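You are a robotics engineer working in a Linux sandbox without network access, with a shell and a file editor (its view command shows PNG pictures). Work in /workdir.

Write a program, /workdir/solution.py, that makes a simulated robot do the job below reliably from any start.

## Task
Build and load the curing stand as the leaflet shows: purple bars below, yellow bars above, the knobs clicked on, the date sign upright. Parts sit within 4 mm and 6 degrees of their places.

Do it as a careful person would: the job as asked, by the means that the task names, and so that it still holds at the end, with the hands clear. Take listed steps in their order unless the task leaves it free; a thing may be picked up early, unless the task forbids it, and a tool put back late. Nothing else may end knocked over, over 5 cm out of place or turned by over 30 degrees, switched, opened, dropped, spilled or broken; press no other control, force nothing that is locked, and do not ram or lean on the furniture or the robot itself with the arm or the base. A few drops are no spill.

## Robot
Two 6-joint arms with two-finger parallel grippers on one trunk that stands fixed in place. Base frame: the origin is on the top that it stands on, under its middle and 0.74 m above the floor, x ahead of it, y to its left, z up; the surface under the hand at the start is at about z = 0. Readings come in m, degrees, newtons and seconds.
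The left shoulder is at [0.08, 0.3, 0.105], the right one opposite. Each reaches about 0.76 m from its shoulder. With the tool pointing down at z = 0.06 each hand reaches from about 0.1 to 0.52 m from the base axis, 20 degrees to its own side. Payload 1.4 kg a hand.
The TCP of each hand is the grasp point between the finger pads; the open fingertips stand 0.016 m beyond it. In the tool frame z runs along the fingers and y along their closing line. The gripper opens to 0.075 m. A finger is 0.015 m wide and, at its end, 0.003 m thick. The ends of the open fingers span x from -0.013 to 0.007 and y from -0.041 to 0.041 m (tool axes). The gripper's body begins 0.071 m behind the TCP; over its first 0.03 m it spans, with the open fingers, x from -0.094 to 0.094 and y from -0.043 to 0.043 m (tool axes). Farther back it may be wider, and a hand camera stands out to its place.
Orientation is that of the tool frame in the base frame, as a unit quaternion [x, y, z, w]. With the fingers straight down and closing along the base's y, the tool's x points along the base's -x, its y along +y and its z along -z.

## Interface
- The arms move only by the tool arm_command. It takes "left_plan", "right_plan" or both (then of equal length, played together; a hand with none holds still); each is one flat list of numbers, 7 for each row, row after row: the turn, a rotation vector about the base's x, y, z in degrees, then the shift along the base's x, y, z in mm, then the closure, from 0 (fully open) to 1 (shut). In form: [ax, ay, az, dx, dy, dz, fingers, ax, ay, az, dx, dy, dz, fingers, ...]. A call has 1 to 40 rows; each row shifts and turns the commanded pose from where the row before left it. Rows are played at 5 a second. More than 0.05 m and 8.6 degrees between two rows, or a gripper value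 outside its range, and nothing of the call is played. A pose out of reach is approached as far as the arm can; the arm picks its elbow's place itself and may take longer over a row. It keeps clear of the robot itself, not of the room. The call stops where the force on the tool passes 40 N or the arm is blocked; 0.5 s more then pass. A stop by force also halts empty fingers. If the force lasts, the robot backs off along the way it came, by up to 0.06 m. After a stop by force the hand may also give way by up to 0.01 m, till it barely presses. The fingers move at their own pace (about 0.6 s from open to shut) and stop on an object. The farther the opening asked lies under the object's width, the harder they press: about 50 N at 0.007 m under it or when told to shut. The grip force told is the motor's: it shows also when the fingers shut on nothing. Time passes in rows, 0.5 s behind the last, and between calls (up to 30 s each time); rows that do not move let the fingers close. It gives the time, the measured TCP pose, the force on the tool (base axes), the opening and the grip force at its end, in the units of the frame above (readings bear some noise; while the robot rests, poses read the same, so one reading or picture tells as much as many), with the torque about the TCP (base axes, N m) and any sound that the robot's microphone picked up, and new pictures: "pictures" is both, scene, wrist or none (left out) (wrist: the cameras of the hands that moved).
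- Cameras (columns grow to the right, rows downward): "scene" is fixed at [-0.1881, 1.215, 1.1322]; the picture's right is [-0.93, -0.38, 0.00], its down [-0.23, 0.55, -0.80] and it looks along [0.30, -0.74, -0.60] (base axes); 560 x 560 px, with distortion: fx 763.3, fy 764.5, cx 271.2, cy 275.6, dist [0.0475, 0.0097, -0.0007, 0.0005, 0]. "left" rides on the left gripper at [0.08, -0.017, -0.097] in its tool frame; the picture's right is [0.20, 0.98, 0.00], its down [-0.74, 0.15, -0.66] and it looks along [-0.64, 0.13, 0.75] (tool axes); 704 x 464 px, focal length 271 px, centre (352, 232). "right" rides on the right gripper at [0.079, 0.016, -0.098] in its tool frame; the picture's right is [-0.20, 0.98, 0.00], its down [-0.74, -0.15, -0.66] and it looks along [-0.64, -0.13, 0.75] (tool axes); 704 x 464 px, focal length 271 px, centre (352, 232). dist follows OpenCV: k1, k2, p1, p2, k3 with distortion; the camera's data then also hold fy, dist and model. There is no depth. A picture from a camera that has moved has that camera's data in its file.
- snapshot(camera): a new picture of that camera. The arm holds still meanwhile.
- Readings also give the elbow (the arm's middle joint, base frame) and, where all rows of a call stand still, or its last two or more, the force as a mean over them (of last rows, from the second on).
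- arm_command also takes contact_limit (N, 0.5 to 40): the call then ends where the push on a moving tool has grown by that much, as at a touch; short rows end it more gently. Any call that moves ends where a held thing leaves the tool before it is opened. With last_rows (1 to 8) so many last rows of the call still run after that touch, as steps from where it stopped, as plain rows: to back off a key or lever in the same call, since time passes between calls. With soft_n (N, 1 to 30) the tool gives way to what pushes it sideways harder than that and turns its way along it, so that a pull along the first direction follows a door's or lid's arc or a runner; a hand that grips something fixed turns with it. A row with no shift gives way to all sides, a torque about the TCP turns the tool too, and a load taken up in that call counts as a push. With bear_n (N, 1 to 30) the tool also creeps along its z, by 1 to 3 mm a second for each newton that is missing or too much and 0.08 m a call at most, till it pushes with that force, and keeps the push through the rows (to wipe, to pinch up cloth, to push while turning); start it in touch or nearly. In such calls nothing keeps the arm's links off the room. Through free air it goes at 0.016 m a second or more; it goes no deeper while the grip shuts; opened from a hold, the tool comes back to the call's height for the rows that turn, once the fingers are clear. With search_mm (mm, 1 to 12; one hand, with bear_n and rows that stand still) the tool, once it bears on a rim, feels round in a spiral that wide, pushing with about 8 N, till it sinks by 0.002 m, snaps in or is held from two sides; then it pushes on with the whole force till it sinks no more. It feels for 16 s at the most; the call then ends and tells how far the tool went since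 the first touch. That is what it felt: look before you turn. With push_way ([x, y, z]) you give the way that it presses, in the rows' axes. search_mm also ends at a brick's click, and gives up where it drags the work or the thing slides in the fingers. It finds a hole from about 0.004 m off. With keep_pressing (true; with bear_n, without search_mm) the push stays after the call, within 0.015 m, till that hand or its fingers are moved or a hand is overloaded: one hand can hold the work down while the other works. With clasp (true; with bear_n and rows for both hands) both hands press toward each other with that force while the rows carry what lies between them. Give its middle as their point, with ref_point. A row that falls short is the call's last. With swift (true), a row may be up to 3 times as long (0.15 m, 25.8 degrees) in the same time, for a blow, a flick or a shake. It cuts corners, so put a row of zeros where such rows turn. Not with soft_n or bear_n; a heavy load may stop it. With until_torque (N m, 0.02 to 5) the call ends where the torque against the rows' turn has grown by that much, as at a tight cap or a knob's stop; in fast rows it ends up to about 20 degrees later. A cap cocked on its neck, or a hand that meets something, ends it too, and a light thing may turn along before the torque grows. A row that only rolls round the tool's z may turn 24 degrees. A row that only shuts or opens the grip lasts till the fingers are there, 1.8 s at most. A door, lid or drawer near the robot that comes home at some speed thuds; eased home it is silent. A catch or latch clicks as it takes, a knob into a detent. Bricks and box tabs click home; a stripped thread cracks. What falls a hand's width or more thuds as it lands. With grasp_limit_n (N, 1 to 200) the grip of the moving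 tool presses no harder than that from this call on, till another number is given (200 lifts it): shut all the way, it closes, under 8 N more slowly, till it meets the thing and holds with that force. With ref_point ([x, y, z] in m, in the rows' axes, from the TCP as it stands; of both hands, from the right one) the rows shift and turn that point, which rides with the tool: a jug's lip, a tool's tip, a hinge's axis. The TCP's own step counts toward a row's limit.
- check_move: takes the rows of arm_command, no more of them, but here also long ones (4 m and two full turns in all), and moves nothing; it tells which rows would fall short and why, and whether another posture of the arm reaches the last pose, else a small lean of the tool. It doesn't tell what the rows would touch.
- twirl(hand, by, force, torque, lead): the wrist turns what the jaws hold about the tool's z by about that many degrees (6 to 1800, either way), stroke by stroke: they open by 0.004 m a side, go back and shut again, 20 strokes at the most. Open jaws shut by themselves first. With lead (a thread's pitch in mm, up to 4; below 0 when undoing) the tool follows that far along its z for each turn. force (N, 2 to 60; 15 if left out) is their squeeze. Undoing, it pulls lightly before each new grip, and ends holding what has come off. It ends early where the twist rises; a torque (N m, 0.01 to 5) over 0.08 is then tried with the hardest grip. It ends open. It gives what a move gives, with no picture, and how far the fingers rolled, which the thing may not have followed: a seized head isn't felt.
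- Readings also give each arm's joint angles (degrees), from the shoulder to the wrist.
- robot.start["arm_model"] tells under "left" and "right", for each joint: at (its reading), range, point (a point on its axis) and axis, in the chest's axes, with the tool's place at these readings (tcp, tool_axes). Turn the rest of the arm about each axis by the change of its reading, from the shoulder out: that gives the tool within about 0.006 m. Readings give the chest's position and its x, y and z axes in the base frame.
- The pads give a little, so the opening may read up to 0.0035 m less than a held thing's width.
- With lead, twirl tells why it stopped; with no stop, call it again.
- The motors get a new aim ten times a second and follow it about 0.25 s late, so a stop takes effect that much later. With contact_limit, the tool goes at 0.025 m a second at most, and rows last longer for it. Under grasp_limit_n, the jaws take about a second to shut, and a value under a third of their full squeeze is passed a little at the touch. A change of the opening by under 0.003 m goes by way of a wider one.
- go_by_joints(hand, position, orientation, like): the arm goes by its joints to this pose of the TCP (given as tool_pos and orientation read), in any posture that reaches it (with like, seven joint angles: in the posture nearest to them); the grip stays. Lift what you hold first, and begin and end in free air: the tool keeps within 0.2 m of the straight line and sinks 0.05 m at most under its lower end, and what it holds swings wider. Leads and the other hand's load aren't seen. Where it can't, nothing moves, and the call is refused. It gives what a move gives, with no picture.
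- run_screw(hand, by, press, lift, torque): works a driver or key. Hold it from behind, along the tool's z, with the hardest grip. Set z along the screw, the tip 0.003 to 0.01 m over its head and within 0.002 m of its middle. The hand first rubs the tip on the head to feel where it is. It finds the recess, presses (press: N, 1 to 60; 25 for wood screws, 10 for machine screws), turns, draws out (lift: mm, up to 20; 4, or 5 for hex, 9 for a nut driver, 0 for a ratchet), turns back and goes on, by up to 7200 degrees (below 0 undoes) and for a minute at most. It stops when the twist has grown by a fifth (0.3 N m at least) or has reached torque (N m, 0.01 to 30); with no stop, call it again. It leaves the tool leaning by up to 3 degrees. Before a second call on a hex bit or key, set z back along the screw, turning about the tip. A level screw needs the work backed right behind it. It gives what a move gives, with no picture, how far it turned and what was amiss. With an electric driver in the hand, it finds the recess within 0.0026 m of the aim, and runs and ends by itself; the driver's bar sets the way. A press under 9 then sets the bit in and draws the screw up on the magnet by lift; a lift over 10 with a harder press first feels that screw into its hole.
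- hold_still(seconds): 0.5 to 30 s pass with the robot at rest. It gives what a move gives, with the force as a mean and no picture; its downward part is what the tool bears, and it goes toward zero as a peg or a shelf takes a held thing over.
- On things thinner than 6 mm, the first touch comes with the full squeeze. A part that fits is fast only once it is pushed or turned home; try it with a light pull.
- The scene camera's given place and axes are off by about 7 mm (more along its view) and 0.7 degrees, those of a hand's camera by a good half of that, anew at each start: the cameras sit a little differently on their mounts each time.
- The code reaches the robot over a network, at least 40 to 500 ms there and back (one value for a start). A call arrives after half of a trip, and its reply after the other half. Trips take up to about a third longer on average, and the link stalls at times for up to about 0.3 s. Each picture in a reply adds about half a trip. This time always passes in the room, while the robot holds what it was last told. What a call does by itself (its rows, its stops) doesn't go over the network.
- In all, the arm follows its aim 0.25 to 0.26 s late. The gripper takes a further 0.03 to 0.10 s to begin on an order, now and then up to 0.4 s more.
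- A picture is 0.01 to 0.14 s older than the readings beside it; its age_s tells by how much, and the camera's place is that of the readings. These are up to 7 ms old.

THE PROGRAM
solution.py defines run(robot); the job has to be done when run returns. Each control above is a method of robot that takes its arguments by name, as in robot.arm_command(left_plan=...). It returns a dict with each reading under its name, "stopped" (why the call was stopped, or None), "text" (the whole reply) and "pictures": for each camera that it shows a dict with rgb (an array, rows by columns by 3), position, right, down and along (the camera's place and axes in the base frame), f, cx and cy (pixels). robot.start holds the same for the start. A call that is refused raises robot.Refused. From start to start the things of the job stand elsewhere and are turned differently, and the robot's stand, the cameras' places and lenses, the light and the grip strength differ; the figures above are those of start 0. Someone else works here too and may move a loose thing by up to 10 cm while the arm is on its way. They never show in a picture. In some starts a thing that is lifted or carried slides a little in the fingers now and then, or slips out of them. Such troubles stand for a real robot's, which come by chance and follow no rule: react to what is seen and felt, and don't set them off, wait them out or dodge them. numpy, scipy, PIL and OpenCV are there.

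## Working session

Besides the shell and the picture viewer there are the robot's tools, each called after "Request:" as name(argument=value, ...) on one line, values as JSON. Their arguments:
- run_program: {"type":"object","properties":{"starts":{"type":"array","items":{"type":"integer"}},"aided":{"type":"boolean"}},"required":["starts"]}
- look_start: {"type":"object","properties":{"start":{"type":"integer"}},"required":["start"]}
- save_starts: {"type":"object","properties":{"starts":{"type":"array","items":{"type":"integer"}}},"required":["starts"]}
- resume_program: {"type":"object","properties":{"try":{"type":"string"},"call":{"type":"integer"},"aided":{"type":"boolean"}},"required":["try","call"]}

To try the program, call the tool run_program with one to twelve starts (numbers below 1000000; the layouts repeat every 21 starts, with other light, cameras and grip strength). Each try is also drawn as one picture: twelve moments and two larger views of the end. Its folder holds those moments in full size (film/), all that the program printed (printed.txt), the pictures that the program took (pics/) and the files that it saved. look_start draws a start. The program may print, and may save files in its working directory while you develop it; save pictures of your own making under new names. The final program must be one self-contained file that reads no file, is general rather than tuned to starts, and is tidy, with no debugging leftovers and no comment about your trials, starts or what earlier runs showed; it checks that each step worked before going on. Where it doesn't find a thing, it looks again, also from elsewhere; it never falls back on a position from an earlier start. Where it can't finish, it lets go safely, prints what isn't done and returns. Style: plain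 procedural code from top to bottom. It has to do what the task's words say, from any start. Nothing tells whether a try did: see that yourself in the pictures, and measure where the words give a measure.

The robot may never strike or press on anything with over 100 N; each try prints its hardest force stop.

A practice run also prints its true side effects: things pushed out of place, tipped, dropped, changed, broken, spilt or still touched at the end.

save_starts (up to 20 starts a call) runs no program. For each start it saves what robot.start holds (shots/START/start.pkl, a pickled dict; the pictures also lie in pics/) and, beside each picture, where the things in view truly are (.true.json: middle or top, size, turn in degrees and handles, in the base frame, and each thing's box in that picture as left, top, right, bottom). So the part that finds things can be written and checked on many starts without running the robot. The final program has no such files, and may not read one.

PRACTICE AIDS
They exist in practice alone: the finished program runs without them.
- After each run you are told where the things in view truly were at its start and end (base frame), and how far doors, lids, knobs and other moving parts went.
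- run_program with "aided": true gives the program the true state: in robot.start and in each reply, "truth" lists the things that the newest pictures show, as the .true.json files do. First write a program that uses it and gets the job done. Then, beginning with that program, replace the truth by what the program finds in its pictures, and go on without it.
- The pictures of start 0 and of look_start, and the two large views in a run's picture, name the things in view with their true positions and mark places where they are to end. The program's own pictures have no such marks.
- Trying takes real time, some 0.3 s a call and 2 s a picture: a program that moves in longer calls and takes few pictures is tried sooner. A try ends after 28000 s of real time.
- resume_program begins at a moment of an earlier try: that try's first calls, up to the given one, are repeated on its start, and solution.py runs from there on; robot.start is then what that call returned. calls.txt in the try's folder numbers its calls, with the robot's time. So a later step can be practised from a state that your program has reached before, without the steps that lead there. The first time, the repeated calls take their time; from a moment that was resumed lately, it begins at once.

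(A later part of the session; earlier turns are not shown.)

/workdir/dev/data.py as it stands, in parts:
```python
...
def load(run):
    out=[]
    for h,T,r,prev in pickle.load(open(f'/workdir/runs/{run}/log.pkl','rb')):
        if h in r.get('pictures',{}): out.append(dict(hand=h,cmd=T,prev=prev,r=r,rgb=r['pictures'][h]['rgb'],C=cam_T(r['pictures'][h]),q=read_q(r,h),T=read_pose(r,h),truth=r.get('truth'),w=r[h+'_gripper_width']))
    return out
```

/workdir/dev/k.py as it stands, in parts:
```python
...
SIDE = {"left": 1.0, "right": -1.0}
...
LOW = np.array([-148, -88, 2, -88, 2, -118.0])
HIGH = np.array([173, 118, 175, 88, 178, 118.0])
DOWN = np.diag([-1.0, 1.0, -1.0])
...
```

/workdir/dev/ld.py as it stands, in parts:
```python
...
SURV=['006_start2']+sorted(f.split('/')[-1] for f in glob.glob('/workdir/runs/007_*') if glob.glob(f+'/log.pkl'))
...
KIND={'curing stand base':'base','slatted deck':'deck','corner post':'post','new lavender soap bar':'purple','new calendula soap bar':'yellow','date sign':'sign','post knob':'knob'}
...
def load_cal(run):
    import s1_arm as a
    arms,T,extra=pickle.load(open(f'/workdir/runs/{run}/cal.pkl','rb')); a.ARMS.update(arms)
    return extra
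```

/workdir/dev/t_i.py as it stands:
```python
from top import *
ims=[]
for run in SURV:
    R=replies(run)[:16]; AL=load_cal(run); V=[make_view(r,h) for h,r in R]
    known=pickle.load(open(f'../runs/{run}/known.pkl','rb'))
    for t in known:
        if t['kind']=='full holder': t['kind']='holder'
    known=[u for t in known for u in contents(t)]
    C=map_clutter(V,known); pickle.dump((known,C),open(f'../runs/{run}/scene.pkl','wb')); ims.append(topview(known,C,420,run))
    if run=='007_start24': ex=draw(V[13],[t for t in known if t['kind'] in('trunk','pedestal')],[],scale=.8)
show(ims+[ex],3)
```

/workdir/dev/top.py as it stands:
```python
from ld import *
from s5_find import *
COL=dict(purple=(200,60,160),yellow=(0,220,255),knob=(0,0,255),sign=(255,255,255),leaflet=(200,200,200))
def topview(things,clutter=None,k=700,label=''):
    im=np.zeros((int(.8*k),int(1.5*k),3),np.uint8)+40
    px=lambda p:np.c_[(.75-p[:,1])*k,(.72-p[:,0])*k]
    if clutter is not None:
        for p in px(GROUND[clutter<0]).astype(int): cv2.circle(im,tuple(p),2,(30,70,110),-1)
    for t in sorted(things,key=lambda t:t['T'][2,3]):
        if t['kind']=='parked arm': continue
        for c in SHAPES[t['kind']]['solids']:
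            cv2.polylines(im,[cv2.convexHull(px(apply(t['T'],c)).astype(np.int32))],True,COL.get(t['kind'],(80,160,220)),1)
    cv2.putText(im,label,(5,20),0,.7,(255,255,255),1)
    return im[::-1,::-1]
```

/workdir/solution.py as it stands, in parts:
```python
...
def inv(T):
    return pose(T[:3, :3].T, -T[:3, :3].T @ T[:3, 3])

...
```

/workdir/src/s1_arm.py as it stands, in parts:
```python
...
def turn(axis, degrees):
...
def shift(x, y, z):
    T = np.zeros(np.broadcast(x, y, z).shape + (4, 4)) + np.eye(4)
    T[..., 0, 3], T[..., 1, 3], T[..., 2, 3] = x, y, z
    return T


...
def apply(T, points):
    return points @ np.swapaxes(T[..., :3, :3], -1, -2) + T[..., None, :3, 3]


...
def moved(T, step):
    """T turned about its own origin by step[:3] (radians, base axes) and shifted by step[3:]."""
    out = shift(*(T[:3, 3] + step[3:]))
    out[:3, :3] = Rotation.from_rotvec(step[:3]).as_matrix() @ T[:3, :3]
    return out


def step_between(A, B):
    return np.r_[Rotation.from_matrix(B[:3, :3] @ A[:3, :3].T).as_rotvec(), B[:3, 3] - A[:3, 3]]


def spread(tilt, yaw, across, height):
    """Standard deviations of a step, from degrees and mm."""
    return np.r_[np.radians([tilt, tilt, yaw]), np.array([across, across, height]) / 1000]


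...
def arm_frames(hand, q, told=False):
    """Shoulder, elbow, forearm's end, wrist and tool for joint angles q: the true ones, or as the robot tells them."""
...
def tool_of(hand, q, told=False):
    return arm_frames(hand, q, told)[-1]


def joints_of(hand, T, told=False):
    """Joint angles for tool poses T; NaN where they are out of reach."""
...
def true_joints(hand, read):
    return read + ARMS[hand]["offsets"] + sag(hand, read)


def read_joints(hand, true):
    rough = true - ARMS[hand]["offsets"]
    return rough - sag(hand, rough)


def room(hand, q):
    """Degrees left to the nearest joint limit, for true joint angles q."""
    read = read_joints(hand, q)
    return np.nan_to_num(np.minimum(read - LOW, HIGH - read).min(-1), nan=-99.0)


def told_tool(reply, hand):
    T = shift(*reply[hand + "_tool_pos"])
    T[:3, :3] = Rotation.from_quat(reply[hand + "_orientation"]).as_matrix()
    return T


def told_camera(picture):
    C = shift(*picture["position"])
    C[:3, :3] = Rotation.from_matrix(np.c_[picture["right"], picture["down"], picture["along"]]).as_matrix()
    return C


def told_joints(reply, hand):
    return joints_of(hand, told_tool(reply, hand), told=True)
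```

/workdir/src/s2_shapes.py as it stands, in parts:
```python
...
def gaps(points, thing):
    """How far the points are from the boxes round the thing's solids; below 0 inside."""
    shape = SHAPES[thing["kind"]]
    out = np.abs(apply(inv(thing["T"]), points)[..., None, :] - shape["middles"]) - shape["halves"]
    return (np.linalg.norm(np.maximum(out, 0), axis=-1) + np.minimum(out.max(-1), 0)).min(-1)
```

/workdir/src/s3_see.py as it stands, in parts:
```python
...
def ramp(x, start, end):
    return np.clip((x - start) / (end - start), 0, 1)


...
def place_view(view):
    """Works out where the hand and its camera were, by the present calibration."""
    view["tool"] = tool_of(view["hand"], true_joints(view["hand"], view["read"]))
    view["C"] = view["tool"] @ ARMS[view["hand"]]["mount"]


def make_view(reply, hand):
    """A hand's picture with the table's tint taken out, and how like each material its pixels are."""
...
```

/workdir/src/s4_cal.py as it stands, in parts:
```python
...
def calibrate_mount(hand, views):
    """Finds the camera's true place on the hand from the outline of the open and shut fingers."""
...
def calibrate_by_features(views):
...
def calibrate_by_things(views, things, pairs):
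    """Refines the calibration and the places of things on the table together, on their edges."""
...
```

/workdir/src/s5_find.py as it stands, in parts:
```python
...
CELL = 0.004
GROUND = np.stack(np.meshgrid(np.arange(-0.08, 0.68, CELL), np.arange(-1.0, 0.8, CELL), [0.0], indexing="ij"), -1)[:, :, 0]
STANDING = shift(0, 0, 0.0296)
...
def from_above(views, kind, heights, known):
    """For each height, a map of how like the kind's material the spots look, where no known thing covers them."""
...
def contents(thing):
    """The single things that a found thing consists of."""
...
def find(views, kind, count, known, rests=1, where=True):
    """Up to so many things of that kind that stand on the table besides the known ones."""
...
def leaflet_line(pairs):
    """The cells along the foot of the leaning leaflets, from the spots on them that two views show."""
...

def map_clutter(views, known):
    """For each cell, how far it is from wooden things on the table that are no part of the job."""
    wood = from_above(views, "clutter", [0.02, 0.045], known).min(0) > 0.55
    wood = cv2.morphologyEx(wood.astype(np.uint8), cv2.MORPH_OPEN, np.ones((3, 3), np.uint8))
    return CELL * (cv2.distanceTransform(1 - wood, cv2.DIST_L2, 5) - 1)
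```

View /workdir/tmp/m.png

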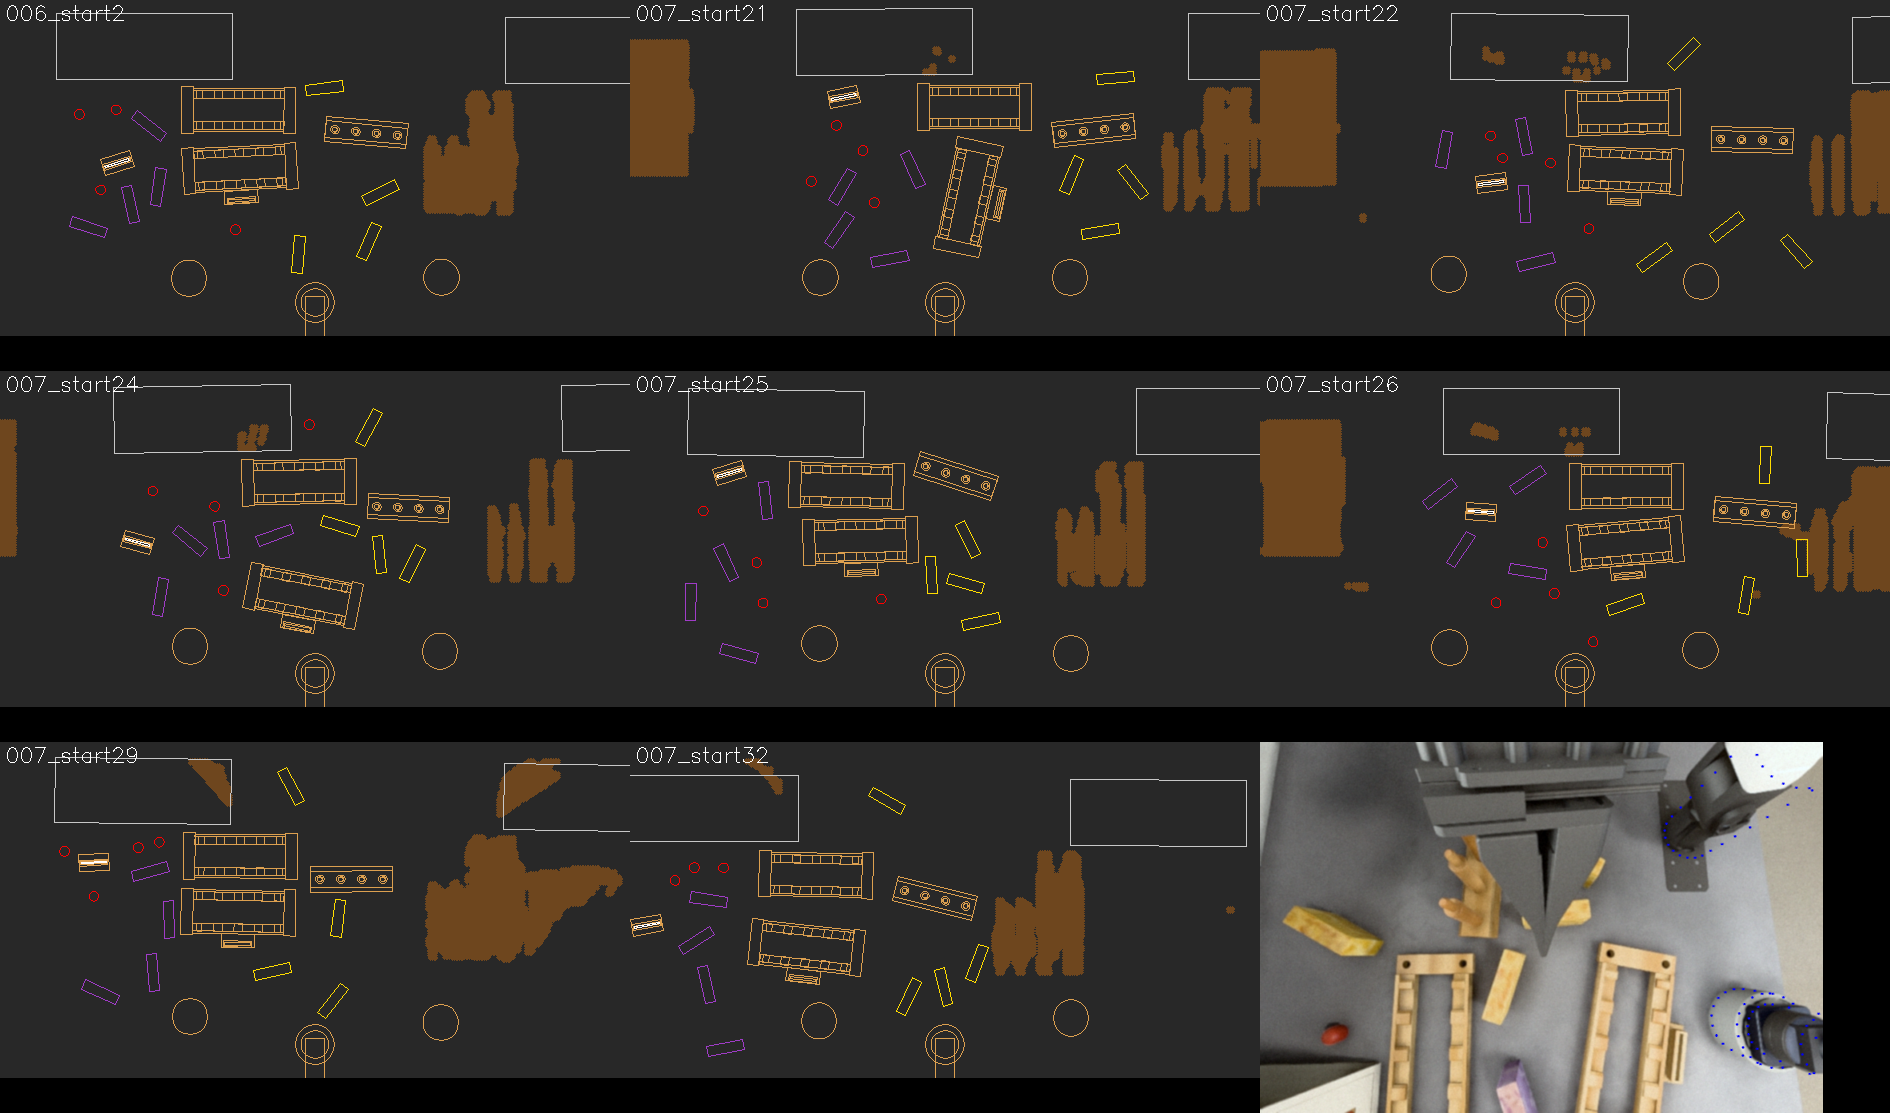

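```bash
cd /workdir/src; python - <<'E'
s=open('s5_find.py').read()
a=s.index('def map_clutter')
s=s[:a]+'''def map_clutter(views, known):
    """For each cell, how far it is from the wooden things on the table that are no part of the job."""
    wood = from_above(views, "clutter", [0.02, 0.045], known).min(0) > 0.55
    for thing in known:
        wood[wood] = gaps(GROUND[wood] + [0, 0, 0.02], thing) > (0.1 if thing["kind"] == "leaflet" else 0.02)
    _, labels, stats, _ = cv2.connectedComponentsWithStats(wood.astype(np.uint8))
    wood &= stats[labels, cv2.CC_STAT_AREA] > 60
    return CELL * (cv2.distanceTransform((~wood).astype(np.uint8), cv2.DIST_L2, 5) - 1)
'''
open('s5_find.py','w').write(s)
E
cat > s6_plan.py <<'E'
from s5_find import *


# ---------------------------------------------------------------- keeping clear

THINGS = []
CLUTTER = np.ones(GROUND.shape[:2])
CLUTTER_TOP = 0.1
FAR = 0.04  # gaps wider than this are not told apart
PARKED = np.array([-45.0, -22, 90, 75, 90, 0])
# Balls (x, y, z, radius) that fill one finger, and the rest of the hand with its camera.
FINGER_BALLS = np.array([[x, y, z, r] for z, back, outer, r in
                         ((13.5, -2.6, 1.8, 1), (6, -11.4, 3.1, 1), (-3, -19, 5, 1), (-13, -28, 6.5, 2), (-25, -38, 11.5, 2),
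                          (-37, -47, 16.5, 3), (-50, -58, 22, 3), (-66, -88, 22, 5))
                         for x in np.linspace(back + 1, 6, 2 + int(-back / 14)) for y in (0, outer - 1)]) / 1000
HAND_BALLS = np.array([[x, y, -79, 15] for x in np.linspace(-82, -5, 5) for y in (-31, -10, 10, 31)]
                      + [[-44, 0, z, r] for z, r in ((-110, 33), (-135, 33), (-165, 40), (-200, 42), (-240, 45))]
                      + [[x, 0, -116, 14] for x in (0, 20, 40, 60)] + [[86, y, -104, 22] for y in (-16, 16)]) / 1000


def balls_of(hand, q, width, load):
    """Middles and radii of balls that fill the arm, its hand and its load (kind and grip) at joint angles q."""
    shoulder, elbow, forearm, _, tool = arm_frames(hand, q)
    finger = FINGER_BALLS + [0, width / 2, 0, 0]
    balls = np.vstack([finger, finger * [1, -1, 1, 1], HAND_BALLS])
    if load:
        points = apply(load[1], SHAPES[load[0]]["points"][::4])
        balls = np.vstack([balls, np.c_[points, np.zeros(len(points))]])
    links = [(1 - t) * A[..., None, :3, 3] + t * B[..., None, :3, 3]
             for A, B, start in ((shoulder, elbow, 0.6), (elbow, forearm, 0.2)) for t in np.arange(start, 0.99, 0.2)]
    links.append(elbow[..., None, :3, 3])
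    return np.concatenate([apply(tool, balls[:, :3])] + links, -2), np.r_[balls[:, 3], [0.045] * len(links)]


def obstacles(hand, *left_out):
    other = "left" if hand == "right" else "right"
    parked = dict(kind="parked arm", T=FOOT[other] @ turn(Z, PARKED[0] * SENSE[other][0]))
    return [thing for thing in THINGS if not any(thing is skip for skip in left_out)] + [parked]


def free_space(points, radii, things):
    """The gap that each ball leaves to the things and the clutter."""
    radii = np.broadcast_to(radii, points.shape[:-1])
    cells = np.clip(np.rint((points[..., :2] - GROUND[0, 0, :2]) / CELL).astype(int), 0, np.array(CLUTTER.shape) - 1)
    gap = np.hypot(np.maximum(CLUTTER[cells[..., 0], cells[..., 1]], 0), np.maximum(points[..., Z] - CLUTTER_TOP, 0)) - radii
    x, y, z, reach = *np.moveaxis(points, -1, 0).copy(), radii + FAR
    for thing in things:
        corners = apply(thing["T"], np.vstack(SHAPES[thing["kind"]]["solids"]))
        low, high = corners.min(0), corners.max(0)
        near = (y > low[Y] - reach) & (y < high[Y] + reach) & (x > low[X] - reach) & (x < high[X] + reach) & (z < high[Z] + reach)
        if near.any():
            gap[near] = np.minimum(gap[near], gaps(points[near], thing) - radii[near])
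    return np.minimum(gap, FAR)


def clearance(hand, q, width, things, load=None):
    """The least gap round the arm at joint angles q; the fingertips and the load may come close to the table."""
    points, radii = balls_of(hand, q, width, load)
    height = (points[..., Z] - radii) * np.where(radii < 0.0015, 5, 1)
    return np.minimum(free_space(points, radii, things), height).min(-1)


def densify(hand, corners):
    """Joint angles along a path through these ones, a small step apart."""
    path = [corners[0]]
    for a, b in zip(corners, corners[1:]):
        count = 1 + int(np.abs((b - a) * [1.5, 1.5, 1.5, 1, 1, 0.5]).max() / 3)
        path += list(np.linspace(a, b, count + 1)[1:])
    return np.array(path)


def find_path(hand, start, end, width, things, load=None):
    """A path of joint angles that keeps clear of the things, by way of raised postures where needed; or None."""
    ends = np.array([start, end])
    end_gaps, end_places = clearance(hand, ends, width, things, load), tool_of(hand, ends)[:, :3, 3]
    best, best_slack = None, -1
    for attempt in range(60):
        raised = ends.copy()
        raised[:, 1:5] = [-20, 85, 62, 90]
        share = np.full((2, 1), attempt / 5) if attempt < 6 else RANDOM.uniform(0.1, 1.1, (2, 6))
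        vias = ends + share * (raised - ends) + (attempt >= 12) * RANDOM.normal(size=(2, 6)) * [8, 6, 6, 8, 10, 25]
        path = densify(hand, [start, *np.clip(vias, np.minimum(LOW + 6, ends), np.maximum(HIGH - 6, ends)), end])
        away = np.linalg.norm(tool_of(hand, path)[:, None, :3, 3] - end_places, axis=-1)
        gap = clearance(hand, path, width, things, load)
        wanted = np.minimum((end_gaps - 0.004 + 0.15 * away).min(1), 0.028)
        slack = (gap - wanted).min()
        if slack > best_slack and gap.min() > min(0.005, end_gaps.min() - 0.002):
            best, best_slack = path, slack
        if best_slack >= 0:
            break
    return best


# ---------------------------------------------------------------- grips and places

def grips(spots, leans, facing=0):
    """Tool poses on a part with the pads' ends at these spots, closing along its y and leaning about that line."""
    return np.array([shift(*np.array(spot) / 1000) @ turn(Z, facing) @ turn(Y, -lean) @ DOWN @ shift(0, 0, -0.007)
                     for spot in spots for lean in leans])


HALF_TURNS = turn(Z, np.array([0, 180]))
ALL_ROUND = turn(Z, np.arange(0, 360, 20))
BAR_PART = dict(grips=grips([(0, 0, 10), (-22, 0, 10), (22, 0, 10)], range(-45, 61, 15)), same=HALF_TURNS,
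                width=0.0244, open=0.05, rise=0.045)
PARTS = {
    "purple": BAR_PART,
    "yellow": BAR_PART,
    "post": dict(grips=grips([(0, 0, 82)], range(0, 61, 10)), same=ALL_ROUND, width=0.02, open=0.048, rise=0.04),
    "deck": dict(grips=np.vstack([grips([(0, 40, 11)], range(-40, 41, 10), facing) for facing in (0, 180)]), same=HALF_TURNS,
                 width=0.024, open=0.046, rise=0.035),
    "knob": dict(grips=grips([(0, 0, 11.5)], range(0, 41, 10)), same=ALL_ROUND, width=0.023, open=0.048, rise=0.035),
    "sign": dict(grips=grips([(0, 0, 35)], range(40, 71, 5), 90), same=np.eye(4)[None], width=0.06, open=0.075, rise=0.03),
}
POCKETS = (-0.072, -0.024, 0.024, 0.072)
# The leaflet's steps: where each part goes, seen from the base.
PLACES = {
    "purple": [shift(x, 0, 0.02) @ turn(Z, 90) @ STANDING for x in POCKETS],
    "post": [shift(x / 1000, y / 1000, 0.004) for x, y in CORNERS],
    "deck": [shift(0, 0, 0.106)],
    "knob": [shift(x / 1000, y / 1000, 0.118) for x, y in CORNERS],
    "yellow": [shift(x, 0, 0.118) @ turn(Z, 90) @ STANDING for x in POCKETS],
    "sign": [shift(0, -0.076, 0.008)],
}


def rate_grips(hand, kind, T, things, width):
    """How good each grip is for the part at pose T, turned in each way that looks the same; below 0 where it cannot be had."""
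    part = PARTS[kind]
    tools = T @ part["same"][:, None] @ part["grips"]
    q = joints_of(hand, shift(0, 0, part["rise"] * np.array([0, 0.5, 1]))[:, None, None] @ tools)
    slack = room(hand, q).min(0)
    rating, ok = np.full(slack.shape, -1.0), slack > 3
    if ok.any():
        gap = clearance(hand, q[:, ok], width, things).min(0)
        stretch = ramp(q[0, ok, 2], 40, 10) + np.abs(q[0, ok, 4] - 90) / 90
        rating[ok] = np.where(gap > 0.003, 2 + ramp(gap, 0.002, 0.012) * 2 + ramp(slack[ok], 3, 12) - stretch, -1)
    return rating
E
cd ../dev; python t_i.py; cat > scenes.py <<'E'
from top import *
from s6_plan import *
import json
def truth_scene(n):
    out={}
    for f in glob.glob(f'/workdir/shots/{n}/pics/*.true.json'):
        for t in json.load(open(f))['things']:
            k=KIND[t['name']]; c=t['centre']; z={'purple':.0296,'yellow':.0296,'post':.006,'sign':.008}.get(k,0)
            out[(k,round(c[0],2),round(c[1],2))]=dict(kind=k,T=shift(c[0],c[1],z)@turn(2,t['yaw'])@shift(0,0.0145*(k=='base'),0))
    A=list(out.values()); of=lambda k:[t for t in A if t['kind']==k]
    for s in of('sign'): A.append(dict(kind='holder',T=s['T']@shift(0,0,-.008)))
    P=of('post')
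    if len(P)==4:
        c=np.mean([t['T'][:3,3] for t in P],0); d=P[0]['T'][:3,3]-P[1]['T'][:3,3]; A.append(dict(kind='rack',T=shift(c[0],c[1],0)@turn(Z,np.degrees(np.arctan2(d[1],d[0])))))
    d=of('deck')[0]['T']; A.append(dict(kind='leaflet',T=shift(d[0,3]+.072,d[1,3]+.2,0)@turn(Y,30)))
    return A+[dict(kind='trunk',T=np.eye(4))]+[dict(kind='pedestal',T=FOOT[h]) for h in SIDE]
def set_scene(n):
    if isinstance(n,str): load_cal(n); A,C=pickle.load(open(f'../runs/{n}/scene.pkl','rb'))
    else:
        A,C=truth_scene(n),1
        for h in SIDE: ARMS[h].update(foot=FOOT[h]@turn(Y,-1),offsets=np.zeros(6))
    THINGS[:]=A; CLUTTER[:]=C
E
cat > t_j.py <<'E'
from scenes import *
import time
for n in SURV+[6,7,9,10]+list(range(12,20)):
    set_scene(n); t0=time.time(); base=[t for t in THINGS if t['kind']=='base'][0]; msg=[]
    for kind,places in PLACES.items():
        loose=[t for t in THINGS if t['kind']==kind]; goals=[base['T']@p for p in places]; part=PARTS[kind]; sc=[]
        while goals:
            if not loose: THINGS.append(dict(kind=kind,T=goals.pop())); continue
            A=np.array([[rate_grips(h,kind,t['T'],obstacles(h,t),part['open']).max(0) for h in SIDE] for t in loose])
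            B=np.array([[rate_grips(h,kind,g,obstacles(h),min(part['open'],part['width']+.014)).max(0) for h in SIDE] for g in goals])
            S=np.minimum(A[:,None],B[None]); i,j,h,g=np.unravel_index(S.argmax(),S.shape)
            if S.max()<0: sc.append('X[%s|%s %s]'%(''.join('LR'[k] for k in(0,1) if A[i,k].max()>0),''.join('LR'[k] for k in(0,1) if B[j,k].max()>0),loose[i]['T'][:2,3]))
            elif S.max()<3.5: sc.append('%.1f'%S.max())
            loose.pop(i)['T']=goals.pop(j)
        if sc: msg.append(kind+' '+' '.join(sc))
    print(n,base['T'][:2,3],'%.0fs'%(time.time()-t0),'; '.join(msg))
E
python t_j.py
```

```text
006_start2 [0.32 0.18] 1s knob 2.7 2.5 2.3 X[L| [0.46 0.47]]; yellow 3.4; sign X[|LR [0.33 0.47]]
007_start21 [ 0.25 -0.06] 1s purple X[LR|LR [0.17 0.25]]; knob 2.4 X[LR| [0.36 0.2 ]] X[L|R [0.42 0.26]] X[LR|R [0.24 0.17]]; sign X[|R [0.49 0.24]]
007_start22 [ 0.32 -0.12] 1s purple 3.5; knob 2.7 2.5 X[LR| [0.34 0.17]] X[L|R [0.33 0.06]]; yellow X[R|LR [ 0.18 -0.36]]; sign X[|LR [0.28 0.2 ]]
007_start24 [0.18 0.03] 1s knob 3.1 2.7 X[L|R [0.2  0.22]] X[R|LR [0.59 0.01]]; yellow 3.3 X[R|L [ 0.59 -0.13]]; sign X[| [0.31 0.42]]
007_start25 [0.32 0.2 ] 1s deck 3.5; knob 3.2 2.9 2.8 2.7; sign X[|L [0.48 0.51]]
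007_start26 [ 0.31 -0.12] 1s purple 3.4; knob 2.8 2.8 2.6 X[LR| [0.19 0.05]]; yellow X[|LR [ 0.27 -0.54]]; sign X[|LR [0.38 0.22]]
007_start29 [0.31 0.18] 1s purple 3.4; knob 3.2 2.9 2.9 2.5; yellow 3.5 X[|L [0.61 0.06]]; sign X[|LR [0.43 0.53]]
007_start32 [0.23 0.33] 1s knob 2.8 2.7 2.4 X[L| [0.39 0.78]]; yellow X[|L [0.58 0.14]] X[R|L [ 0.19 -0.08]]; sign X[| [0.28 0.71]]
6 [ 0.31 -0.13] 1s purple 3.4; knob 2.8; yellow 3.1
7 [ 0.33 -0.08] 1s purple 3.3; knob 2.7; yellow 3.3
9 [ 0.33 -0.21] 0s knob 3.0; yellow X[|R [ 0.62 -0.39]] X[|R [ 0.59 -0.27]]; sign 3.3
10 [0.29 0.18] 1s knob 3.1
12 [ 0.3  -0.23] 0s knob X[LR|R [0.32 0.22]]; sign X[LR| [0.34 0.01]]
13 [ 0.3  -0.03] 1s knob 3.0; yellow 3.5; sign X[LR| [0.4  0.18]]
14 [ 0.32 -0.  ] 1s knob 2.9
15 [ 0.29 -0.21] 0s purple 3.3 X[|R [ 0.27 -0.02]]; knob X[LR|R [0.44 0.09]]; yellow X[R|R [ 0.15 -0.43]]; sign X[LR| [0.36 0.11]]
16 [0.32 0.09] 1s knob 2.7; yellow 3.3
17 [0.31 0.18] 1s knob 2.9 2.8; yellow 3.3
18 [0.28 0.12] 1s purple 2.8; knob 2.8; yellow 3.0
19 [0.31 0.28] 0s purple X[L|L [0.15 0.39]]; knob 3.0; sign X[L| [0.38 0.62]]
```

```bash
cd /workdir/src; python - <<'E'
s=open('s6_plan.py').read()
a=s.index('def rate_grips')
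s=s[:a]+'''def rate_grips(hand, kind, T, things, width=None):
    """How good each grip is for the part at pose T, turned in each way that looks the same; below 0 where it cannot be had."""
    part = PARTS[kind]
    tools = T @ part["same"][:, None] @ part["grips"]
    q = joints_of(hand, shift(0, 0, part["rise"] * np.array([0.1, 0.5, 1]))[:, None, None] @ tools)
    slack = room(hand, q).min(0)
    rating, ok = np.full(slack.shape, -1.0), slack > 3
    if ok.any():
        gap = clearance(hand, q[:, ok], width or min(part["width"] + 0.014, 0.075), things).min(0)
        strain = ramp(q[0, ok, 2], 40, 10) + np.abs(q[0, ok, 4] - 90) / 90
        rating[ok] = np.where(gap > 0.003, 2 + 2 * ramp(gap, 0.002, 0.012) + ramp(slack[ok], 3, 12) - strain, -1)
    return rating


def rate_picks(hand, thing, twists):
    """For each grip, the rating and the tool pose of the best way to take the thing; the shutting jaws may twist it."""
    part, ratings, tools = PARTS[thing["kind"]], [], []
    for twist in twists:
        T = moved(thing["T"], np.r_[0, 0, np.radians(twist), 0, 0, 0])
        if twist == 0:
            ratings.append(rate_grips(hand, thing["kind"], T, obstacles(hand, thing)))
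        else:
            free = free_space(apply(T, SHAPES[thing["kind"]]["points"]), 0, obstacles(hand, thing)).min() > 0.004
            ratings.append(rate_grips(hand, thing["kind"], T, obstacles(hand), 0.075) * free * (0.7 - abs(twist) / 150) - 0.01)
        tools.append(T @ part["same"][:, None] @ part["grips"])
    ratings, tools = np.vstack(ratings), np.vstack(tools)
    return ratings.max(0), tools[ratings.argmax(0), np.arange(len(part["grips"]))]
'''
s=s.replace(", open=0.05, rise=0.045)",", rise=0.045)").replace(" open=0.048,","").replace(" open=0.046,","").replace(" open=0.075,","")
open('s6_plan.py','w').write(s)
E
cd ../dev; sed -i "s/    THINGS\[:\]=A/    for t in A:\n        if t['kind']=='sign' and t['T'][0,1]<0: t['T']=t['T']@turn(Z,180)\n    THINGS[:]=A/" scenes.py
python - <<'E'
s=open('t_j.py').read()
s=s.replace("rate_grips(h,kind,t['T'],obstacles(h,t),part['open']).max(0)","rate_picks(h,t,(0,-15,15,-25,25,-35,35) if kind in('purple','yellow') else (0,))[0]").replace(",min(part['open'],part['width']+.014))",")").replace("<3.5","<2.8")
open('t_j.py','w').write(s)
E
python t_j.py
```

```text
006_start2 [0.32 0.18] 2s 
007_start21 [ 0.25 -0.06] 2s purple 2.7; sign X[L|R [0.49 0.24]]
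007_start22 [ 0.32 -0.12] 2s knob X[L|R [0.33 0.06]]; yellow 2.6
007_start24 [0.18 0.03] 2s yellow X[LR|L [ 0.59 -0.13]]; sign X[L| [0.31 0.42]]
007_start25 [0.32 0.2 ] 2s 
007_start26 [ 0.31 -0.12] 2s yellow X[|LR [ 0.27 -0.54]]
007_start29 [0.31 0.18] 2s 
007_start32 [0.23 0.33] 2s yellow 2.5 2.1; sign X[L| [0.28 0.71]]
6 [ 0.31 -0.13] 2s 
7 [ 0.33 -0.08] 2s 
9 [ 0.33 -0.21] 1s yellow X[R|R [ 0.62 -0.39]]
10 [0.29 0.18] 2s 
12 [ 0.3  -0.23] 1s sign X[LR| [0.34 0.01]]
13 [ 0.3  -0.03] 1s sign X[LR| [0.4  0.18]]
14 [ 0.32 -0.  ] 1s 
15 [ 0.29 -0.21] 1s purple 2.8; yellow 2.1; sign X[LR| [0.36 0.11]]
16 [0.32 0.09] 2s yellow X[R|LR [ 0.55 -0.24]]
17 [0.31 0.18] 2s 
18 [0.28 0.12] 2s 
19 [0.31 0.28] 2s purple X[L|L [0.15 0.39]]; sign X[L| [0.38 0.62]]
```

```bash
cd /workdir/src; cat > s7_move.py <<'E'
from s6_plan import *


# ---------------------------------------------------------------- moving

OPEN = 0.075
# Friction holds each joint short of its aim; a dying wobble of the aim lets the joints settle on it.
WOBBLE = np.outer([0.9, -0.9, 0.9, -0.9, 0.8, -0.8, 0.7, -0.7, 0.6, -0.6, 0.5, -0.5, 0.4, -0.4, 0.3, -0.3, 0], [1, -1, 1, 1, 1, 1])


def note(reply):
    for hand, arm in ARMS.items():
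        arm.update(read=told_joints(reply, hand), width=reply[hand + "_gripper_width"])
    return reply


def joints_now(hand):
    return true_joints(hand, ARMS[hand]["read"])


def tool_now(hand):
    return tool_of(hand, joints_now(hand))


def send(robot, hand, aims, opening=None, picture=False, **options):
    """Plays one row for each of these joint readings, with the jaws told to take that opening."""
    arm = ARMS[hand]
    arm["opening"] = arm["opening"] if opening is None else opening
    poses = tool_of(hand, aims, told=True)
    for first in range(0, len(poses), 40):
        rows = []
        for pose in poses[first:first + 40]:
            step = step_between(arm["command"], pose)
            rows += [*np.degrees(step[:3]), *(1000 * step[3:]), 1 - arm["opening"] / OPEN]
            arm["command"] = pose
        shots = "wrist" if picture and first + 40 >= len(poses) else "none"
        reply = note(robot.arm_command(**{hand + "_plan": [float(value) for value in rows]}, pictures=shots, **options))
        if reply["stopped"]:
            break
    return reply


def aim_now(hand):
    return joints_of(hand, ARMS[hand]["command"], told=True)


def paced(hand, path, speed=1.0):
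    """Aims along a path of true joint angles, slow at both ends."""
    path = np.vstack([aim_now(hand), read_joints(hand, path[1:])])
    tools = tool_of(hand, path, told=True)
    steps = np.array([step_between(A, B) for A, B in zip(tools, tools[1:])])
    cost = np.maximum(np.linalg.norm(steps[:, :3], axis=1) / np.radians(5), np.linalg.norm(steps[:, 3:], axis=1) / 0.028)
    along = np.r_[0, np.cumsum(cost + 1e-6)] / speed
    marks = along[-1] * (1 - np.cos(np.linspace(0, np.pi, int(1.55 * along[-1]) + 3)[1:])) / 2
    return np.array([np.interp(marks, along, column) for column in path.T]).T


def line_to(hand, goal):
    """True joint angles along the straight way from where the tool is to the goal."""
    start = tool_now(hand)
    step = step_between(start, goal)
    return joints_of(hand, np.array([moved(start, share * step) for share in np.linspace(0, 1, 6)]))


def slide(robot, hand, goal, speed=0.4, **options):
    return send(robot, hand, paced(hand, line_to(hand, goal), speed), **options)


def travel(robot, hand, goal, opening=None, load=None, **options):
    """Takes the arm round the things to these true joint angles; False where there is no way."""
    width = max(ARMS[hand]["width"], opening or 0)
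    path = find_path(hand, joints_now(hand), goal, width, obstacles(hand), load)
    return path is not None and not send(robot, hand, paced(hand, path), opening, **options)["stopped"]


def settle(robot, hand, goal, within=0.0008):
    """Brings the tool onto a goal that is close by."""
    wanted = read_joints(hand, joints_of(hand, goal))
    aim = wanted + ARMS[hand]["droop"]
    for _ in range(4):
        reply = send(robot, hand, aim + WOBBLE)
        miss = step_between(tool_now(hand), goal)
        if reply["stopped"] or np.linalg.norm(miss[3:]) < within:
            break
        aim = aim + 0.7 * np.clip(wanted - ARMS[hand]["read"], -1.5, 1.5)
    ARMS[hand]["droop"] = aim - wanted
    return reply


def look(robot, hand):
    return make_view(send(robot, hand, [aim_now(hand)], picture=True), hand)
E
cat > s8_survey.py <<'E'
from s7_move import *


# ---------------------------------------------------------------- the survey

# Joint readings from which a hand camera overlooks its side of the table, and the jaws' opening for each.
SURVEY = [([-19, -26, 81, 80, 120, -73], OPEN), ([-27, -7, 105, 74, 132, -101], 0), ([-98, -20, 86, 73, 84, 97], 0),
          ([-88, -13, 110, 77, 56, 104], 0), ([-18, -10, 97, 77, 55, 104], 0), ([12, -2, 100, 78, 57, 94], 0),
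          ([45, -15, 97, 76, 90, 0], OPEN), ([55, -12, 100, 76, 118, -95], 0)]
WANTED = {"purple": 4, "base": 1, "deck": 1, "full rack": 1, "yellow": 4, "knob": 4, "holder": 1}


def swing_to(robot, hand, read, opening=None):
    """Moves high over the table, straight to these joint readings."""
    return send(robot, hand, paced(hand, densify(hand, [joints_now(hand), true_joints(hand, np.array(read, float))])), opening)


def raise_hands(robot):
    """Draws both hands straight up from between the things and parks them."""
    note(robot.start)
    for hand, arm in ARMS.items():
        start = told_tool(robot.start, hand)
        arm.update(command=start, opening=OPEN, droop=np.zeros(6), mount=inv(start) @ told_camera(robot.start["pictures"][hand]))
        x, y, _ = start[:3, 3] - FOOT[hand][:3, 3]
        outward = turn(Z, np.degrees(np.arctan2(y, x)))
        poses = [shift(*start[:2, 3], z) @ outward @ turn(Y, -lean) @ inv(outward) @ DOWN for z, lean in ((0.15, 6), (0.18, 13), (0.21, 20))]
        send(robot, hand, paced(hand, true_joints(hand, joints_of(hand, np.array([start] + poses), told=True)), 0.6))
        swing_to(robot, hand, PARKED)


def survey(robot):
    """Looks over the table with both hands, calibrates the arms on the pictures and finds all things."""
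    views = []
    for hand in SIDE:
        for read, opening in SURVEY:
            swing_to(robot, hand, read, opening)
            views.append(look(robot, hand))
        swing_to(robot, hand, PARKED, OPEN)
        calibrate_mount(hand, views)
    for view in views:
        place_view(view)
    pairs = calibrate_by_features(views)
    known = find(views, "leaflet", 2, [], where=leaflet_line(pairs))[0]
    marks = []
    for kind, count in WANTED.items():
        marks += [thing for thing in find(views, kind, count, known + marks)[0] if thing["match"] > 0.45]
        if kind in ("deck", "yellow"):
            calibrate_by_things(views, marks, pairs)
            for thing in marks:
                fit(views, thing, spread(0.01, 2, 4, 0.01), marks)
    calibrate_by_things(views, marks, pairs)
    known += [dict(kind="trunk", T=np.eye(4))] + [dict(kind="pedestal", T=arm["foot"]) for arm in ARMS.values()]
    THINGS[:] = known + [single for thing in marks for single in contents(thing)]
    CLUTTER[:] = map_clutter(views, THINGS)
E
cd ../dev; cat > hook.py <<'E'


# ======== development only
import pickle as _pk, time as _tm, os as _os, traceback as _tb
np.set_printoptions(precision=2, suppress=True, linewidth=200)
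class _Logged:
    def __init__(s, robot, n=0):
        s._r, s.n, s.start, s.Refused = robot, n, robot.start, robot.Refused
        s.f = open('log.pk', 'wb'); s._put('start', {}, robot.start)
    def _put(s, name, kw, r):
        q = dict(r)
        if q.get('pictures'):
            q['pictures'] = {k: dict(p, rgb=cv2.imencode('.png', np.asarray(p['rgb']))[1]) for k, p in q['pictures'].items()}
        state = (dict((h, dict(a)) for h, a in ARMS.items()), [dict(t) for t in THINGS]) if q.get('pictures') else None
        _pk.dump((s.n, name, kw, q, state), s.f); s.f.flush()
    def __getattr__(s, name):
        def call(**kw):
            try: r = getattr(s._r, name)(**kw)
            except s.Refused as e: print('REFUSED', name, e); raise
            s.n += 1; s._put(name, kw, r); CALL[0] = s.n
            if r.get('stopped'): print('  [%d] stopped: %s' % (s.n, r['stopped']))
            return r
        return call
CALL = [0]
def dbg(*a): print('[%d]' % CALL[0], *a)
def checkpoint(): _pk.dump((ARMS, THINGS, CLUTTER.astype(np.float32), CALIBRATION), open('cp%03d.pk' % CALL[0], 'wb'))
def restore(robot):
    run_, n = open('/workdir/dev/resume.txt').read().split()
    a, t, c, cal = _pk.load(open('/workdir/runs/%s/cp%03d.pk' % (run_, int(n)), 'rb'))
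    ARMS.update(a); THINGS[:] = t; CLUTTER[:] = c; CALIBRATION[:] = cal; robot.n = CALL[0] = int(n)
_run = run
def run(robot):
    t0 = _tm.time(); robot = _Logged(robot)
    try:
        if robot.start['t'] > 1: restore(robot); go_on(robot)
        else: _run(robot)
    except Exception: print(_tb.format_exc())
    print('real %.0f s, cpu %.0f s' % (_tm.time() - t0, _tm.process_time()))
E
cat > build.py <<'E'
import sys,glob,re
extra=[a for a in sys.argv[1:] if a.endswith('.py')]
text=''
for f in sorted(glob.glob('/workdir/src/s*.py'))+extra:
    s=re.sub(r'^from s\d\w*_\w+ import \*\n','',open(f).read(),flags=re.M)
    if 'final' in sys.argv: s=re.sub(r'^ *(dbg|checkpoint)\(.*\n','',s,flags=re.M)
    text+=s
if 'final' not in sys.argv: text+=open('/workdir/dev/hook.py').read()
open('/workdir/solution.py','w').write(text); compile(text,'s','exec'); print(text.count('\n'),'lines')
E
cat > x5.py <<'E'


def go_on(robot):
    hand='right'; foot=ARMS[hand]['foot'][:3,3]
    spots=[(r,az) for r in (.33,.3,.36) for az in range(-40,60,5)]
    for lean in (0,35):
        for r,az in spots:
            T=shift(*(foot+[r*np.cos(np.radians(az)),r*np.sin(np.radians(az)),0])*[1,1,0])@shift(0,0,.03)@turn(Z,az)@turn(Y,-lean)@DOWN
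            q=joints_of(hand,T)
            if room(hand,q)>5 and clearance(hand,q[None],0,obstacles(hand))[0]>.025: break
        else: print('no spot'); continue
        travel(robot,hand,joints_of(hand,shift(0,0,.04)@T),0); slide(robot,hand,T); settle(robot,hand,T)
        def rep(tag,r,goal):
            e=step_between(goal,tool_now(hand)); dbg(tag,'z %.1f'%(tool_now(hand)[2,3]*1e3),'off',e[3:]*1e3,'dq',aim_now(hand)-ARMS[hand]['read'],'F',np.array(r[hand+'_ft_force']),'w',r[hand+'_gripper_width'])
        for z in (18,15,12,9,6,2,-4):
            G=shift(0,0,z/1000-.03)@T; r=send(robot,hand,read_joints(hand,joints_of(hand,G))+WOBBLE[4:]); rep('lean %d cmd %d'%(lean,z),r,G)
            if r['stopped']: break
        slide(robot,hand,T); r=send(robot,hand,aim_now(hand)+WOBBLE); rep('back',r,T)
        r=slide(robot,hand,shift(0,0,-.03)@T,contact_limit=5); rep('limit',r,T); print(r['text'][:150])
        ARMS[hand]['command']=told_tool(r,hand); slide(robot,hand,T); r=send(robot,hand,aim_now(hand)+WOBBLE); rep('back',r,T)
        ARMS[hand]['command']=told_tool(r,hand); slide(robot,hand,shift(0,0,-.01)@T)
        r=send(robot,hand,[aim_now(hand)]*10,bear_n=10); rep('bear',r,T); print(r['text'][:150])
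        ARMS[hand]['command']=told_tool(r,hand); slide(robot,hand,T); r=send(robot,hand,aim_now(hand)+WOBBLE); rep('back',r,T)
        G=tool_of(hand,read_joints(hand,joints_of(hand,shift(0,0,.05)@T)),True)
        r=note(robot.go_by_joints(hand=hand,position=list(G[:3,3]),orientation=list(Rotation.from_matrix(G[:3,:3]).as_quat()))); ARMS[hand]['command']=G; rep('joints',r,shift(0,0,.05)@T)
        r=send(robot,hand,aim_now(hand)+WOBBLE,0.04); rep('wobble',r,shift(0,0,.05)@T)
def run(robot):
    raise_hands(robot); survey(robot); checkpoint()
    dbg(*['%s %.2f'%(t['kind'][:3],t.get('match',0)) for t in THINGS])
    go_on(robot)
E
python build.py x5.py
```

```text
1057 lines
```

Request:
run_program(starts=[37])

```text
start 37: the program ran to its end; ended at 279 s after 67 calls; force stops 0; side effects: none; picture: runs/008_start37/film.png
truly, at the start (base frame, m): curing stand base middle [0.307, 0.086, 0.013], turned -91.0 degrees; slatted deck middle [0.456, 0.069, 0.009], turned -87.0 degrees; corner post middle [0.393, -0.132, 0.069], turned -97.0 degrees; corner post middle [0.387, -0.182, 0.069], turned -97.0 degrees; corner post middle [0.382, -0.231, 0.069], turned -97.0 degrees; corner post middle [0.376, -0.281, 0.069], turned -97.0 degrees; new lavender soap bar middle [0.139, 0.157, 0.03], turned -62.0 degrees; new lavender soap bar middle [0.267, 0.282, 0.03], turned -5.0 degrees; new lavender soap bar middle [0.459, 0.475, 0.03], turned -105.0 degrees; new lavender soap bar middle [0.147, 0.449, 0.03], turned 28.0 degrees; new calendula soap bar middle [0.272, -0.153, 0.03], turned -11.0 degrees; new calendula soap bar middle [0.12, -0.026, 0.03], turned -31.0 degrees; new calendula soap bar middle [0.552, -0.239, 0.03], turned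 4.0 degrees; new calendula soap bar middle [0.166, -0.251, 0.03], turned 118.0 degrees; date sign middle [0.341, 0.378, 0.031], turned -54.0 degrees; post knob middle [0.463, 0.258, 0.011], turned 118.0 degrees
truly, at the end (base frame, m): curing stand base middle [0.307, 0.086, 0.013], turned -91.0 degrees; slatted deck middle [0.456, 0.069, 0.009], turned -87.0 degrees; corner post middle [0.393, -0.132, 0.069], turned -97.0 degrees; corner post middle [0.387, -0.182, 0.069], turned -97.0 degrees; corner post middle [0.382, -0.231, 0.069], turned -97.0 degrees; corner post middle [0.376, -0.281, 0.069], turned -97.0 degrees; new lavender soap bar middle [0.139, 0.157, 0.03], turned -62.0 degrees; new lavender soap bar middle [0.267, 0.282, 0.03], turned -5.0 degrees; new lavender soap bar middle [0.459, 0.475, 0.03], turned -105.0 degrees; new lavender soap bar middle [0.147, 0.449, 0.03], turned 28.0 degrees; new calendula soap bar middle [0.272, -0.153, 0.03], turned -11.0 degrees; new calendula soap bar middle [0.552, -0.239, 0.03], turned 4.0 degrees; new calendula soap bar middle [0.166, -0.251, 0.03], turned 118.0 degrees; date sign middle [0.341, 0.378, 0.031], turned -54.0 degrees; post knob middle [0.463, 0.258, 0.011], turned 118.0 degrees; post knob middle [0.332, 0.471, 0.011], turned -167.0 degrees
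[46] lea 0.59 lea 0.61 tru 0.00 ped 0.00 ped 0.00 pur 0.84 pur 0.89 pur 0.91 pur 0.93 bas 0.89 dec 0.89 rac 0.90 pos 0.00 pos 0.00 pos 0.00 pos 0.00 yel 0.96 yel 0.97 yel 0.98 yel 0.97 kno 0.95 kno 0.94 kno 0.97 kno 0.79 hol 0.72 sig 0.00
[50] lean 0 cmd 18 z 18.1 off [-0.2  -0.17  0.09] dq [-0.08  0.12 -0.12  0.08 -0.17 -0.15] F [-1.  -1.3 -1.2] w 0.0
[51] lean 0 cmd 15 z 17.1 off [-0.78 -1.42  2.09] dq [-0.01  0.17  0.21 -0.71 -0.26 -0.25] F [-0.1 -0.6  1.4] w 0.0
[52] lean 0 cmd 12 z 16.9 off [-1.07 -1.03  4.9 ] dq [-0.    0.47  0.5  -1.21 -0.04 -0.09] F [ 0.2 -0.5  2.9] w 0.0
[53] lean 0 cmd 9 z 16.6 off [-1.26 -0.64  7.62] dq [-0.02  0.62  0.96 -1.87  0.11  0.14] F [0.2 0.4 3.5] w 0.0
[54] lean 0 cmd 6 z 16.4 off [-0.98 -1.04 10.37] dq [ 0.05  1.07  1.06 -2.2   0.03  0.06] F [0.  0.3 6.1] w 0.0
[55] lean 0 cmd 2 z 16.2 off [-0.98 -1.07 14.2 ] dq [-0.04  1.56  1.35 -2.82 -0.17 -0.01] F [0.2 0.6 9.4] w 0.0
[56] lean 0 cmd -4 z 15.9 off [-1.18 -0.95 19.85] dq [ 0.07  2.09  2.02 -4.03  0.09  0.09] F [-0.8 -0.6 10.9] w 0.0
[58] back z 28.8 off [ 0.77  0.19 -1.23] dq [ 0.08 -0.46  0.29 -0.08 -0.04 -0.16] F [ 1.4  1.9 -0.1] w 0.0
  [59] stopped: stopped in row 5 (right hand): the force on the tool changed by as much as was asked; the commanded pose now lies on the row's line, as far along as the tool got
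[59] limit z 18.4 off [ -0.49  -0.33 -11.61] dq [ 0.02  1.46  2.47 -4.15 -0.05 -0.07] F [-0.1 -0.3  1.1] w 0.0
t: 258.7
left_tool_pos: [0.2253, 0.4669, 0.2781]
left_orientation: [-0.359, 0.879, 0.122, 0.29]
left_ft_force: [0.6, -0.6, 0.3]
left_ft_torque: [-0.04
[61] back z 27.6 off [ 1.37  0.94 -2.37] dq [ 0.08 -0.55  0.18  0.33  0.15  0.35] F [ 0.4  0.2 -0.8] w 0.0
[63] bear z 16.3 off [  1.5    1.   -13.72] dq [ 0.05 -0.09 -0.66  1.39 -0.01 -0.02] F [0.4 1.3 9.8] w 0.0
t: 268.2
left_tool_pos: [0.2253, 0.4669, 0.2781]
left_orientation: [-0.359, 0.879, 0.122, 0.29]
left_ft_force: [0.0, -0.4, -0.3]
left_mean force: [-0.
[65] back z 17.1 off [  0.14  -1.08 -12.92] dq [ 0.08 -1.42 -1.3   2.06 -0.13 -0.17] F [0.5 0.  2. ] w 0.0
[66] joints z 75.4 off [ 0.   -0.96 -4.58] dq [ 0.08 -0.72 -0.25  0.2  -0.07 -0.02] F [-0.3  0.1 -0.5] w 0.0
[67] wobble z 79.3 off [-0.07 -0.46 -0.7 ] dq [ 0.07 -0.15 -0.01 -0.06  0.09  0.19] F [-0.6  0.1  1. ] w 0.04
no spot
real 259 s, cpu 46 s
```

```bash
cd /workdir/dev; cat > lg.py <<'E'
from ld import *
from s6_plan import *
def runs(n): return sorted(glob.glob('/workdir/runs/%03d_*'%n))
def log(run):
    if isinstance(run,int): run=runs(run)[0]
    elif '/' not in run: run='/workdir/runs/'+run
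    out={}
    with open(run+'/log.pk','rb') as f:
        while True:
            try: n,name,kw,r,state=pickle.load(f)
            except EOFError: break
            out[n]=(name,kw,r,state)
    return out
def view_at(L,n,hand=None):
    name,kw,r,state=L[n]; hand=hand or list(r['pictures'])[0]
    r=dict(r,pictures={k:dict(p,rgb=cv2.imdecode(p['rgb'],1)) for k,p in r['pictures'].items()})
    ARMS.update(state[0]); THINGS[:]=state[1]
    return make_view(r,hand)
def pics(L): return [n for n in L if L[n][2].get('pictures') and L[n][0]!='start']
def commands(L,h):
    T=told_tool(L[min(L)][2],h); out={}
    for n in L:
        for row in np.reshape(L[n][1].get(h+'_plan',[]),(-1,7)): T=moved(T,np.r_[np.radians(row[:3]),row[3:6]/1e3])
        out[n]=T
    return out
def torque(r,h):
    q=told_joints(r,h); A=tool_of(h,q,True); J=np.array([step_between(A,B) for B in tool_of(h,q+.01*np.eye(6),True)])/np.radians(.01)
    return J@np.r_[r[h+'_ft_torque'],r[h+'_ft_force']]
E
python - <<'E'
import sys; sys.path.insert(0,'/workdir/dev')
from lg import *
L=log(8); C=commands(L,'right')
for n in list(range(47,59)):
    r=L[n][2]; print(n,len(L[n][1]['right_plan'])//7,'%.1f'%r['t'],joints_of('right',C[n],True)-told_joints(r,'right'),torque(r,'right'))
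print(L[56][2]['right_tool_pos'],L[56][2]['right_orientation'])
E
```

```text
47 40 221.0 [ 0.03  0.55  0.09  0.21  0.27 -0.05] [ 0.08 -0.08 -0.23 -0.15 -0.03 -0.05]
48 7 223.2 [ 0.16  0.51  0.41 -0.42  0.29 -0.08] [-0.03 -0.3  -0.47 -0.18  0.05 -0.02]
49 17 227.3 [ 0.02 -0.17  0.18 -0.1   0.03  0.04] [ 0.26 -0.29 -0.43 -0.17 -0.13  0.05]
50 13 230.7 [-0.08  0.12 -0.12  0.08 -0.17 -0.15] [-0.06  0.45  0.75  0.32 -0.01 -0.02]
51 13 234.0 [-0.01  0.17  0.21 -0.71 -0.26 -0.25] [-0.12 -0.35 -0.1   0.19  0.07 -0.02]
52 13 237.3 [-0.    0.47  0.5  -1.21 -0.04 -0.09] [-0.13 -0.81 -0.5   0.16  0.1  -0.06]
53 13 240.7 [-0.02  0.62  0.96 -1.87  0.11  0.14] [ 0.05 -1.09 -0.88 -0.02  0.   -0.  ]
54 13 244.0 [ 0.05  1.07  1.06 -2.2   0.03  0.06] [ 0.05 -1.79 -1.3   0.15  0.03  0.01]
55 13 247.3 [-0.04  1.56  1.35 -2.82 -0.17 -0.01] [ 0.07 -2.82 -2.12  0.13  0.01  0.01]
56 13 250.7 [ 0.07  2.09  2.02 -4.03  0.09  0.09] [ 0.11 -3.14 -1.91  0.55  0.07 -0.08]
57 6 252.6 [ 0.09 -0.49 -0.07 -0.1   0.13  0.09] [-0.03  0.29  0.28  0.01  0.01 -0.02]
58 17 256.8 [ 0.08 -0.46  0.29 -0.08 -0.04 -0.16] [ 0.12 -0.15 -0.73 -0.57 -0.06  0.02]
[0.2879, -0.0833, 0.0173] [-0.402, 0.915, -0.01, 0.036]
```

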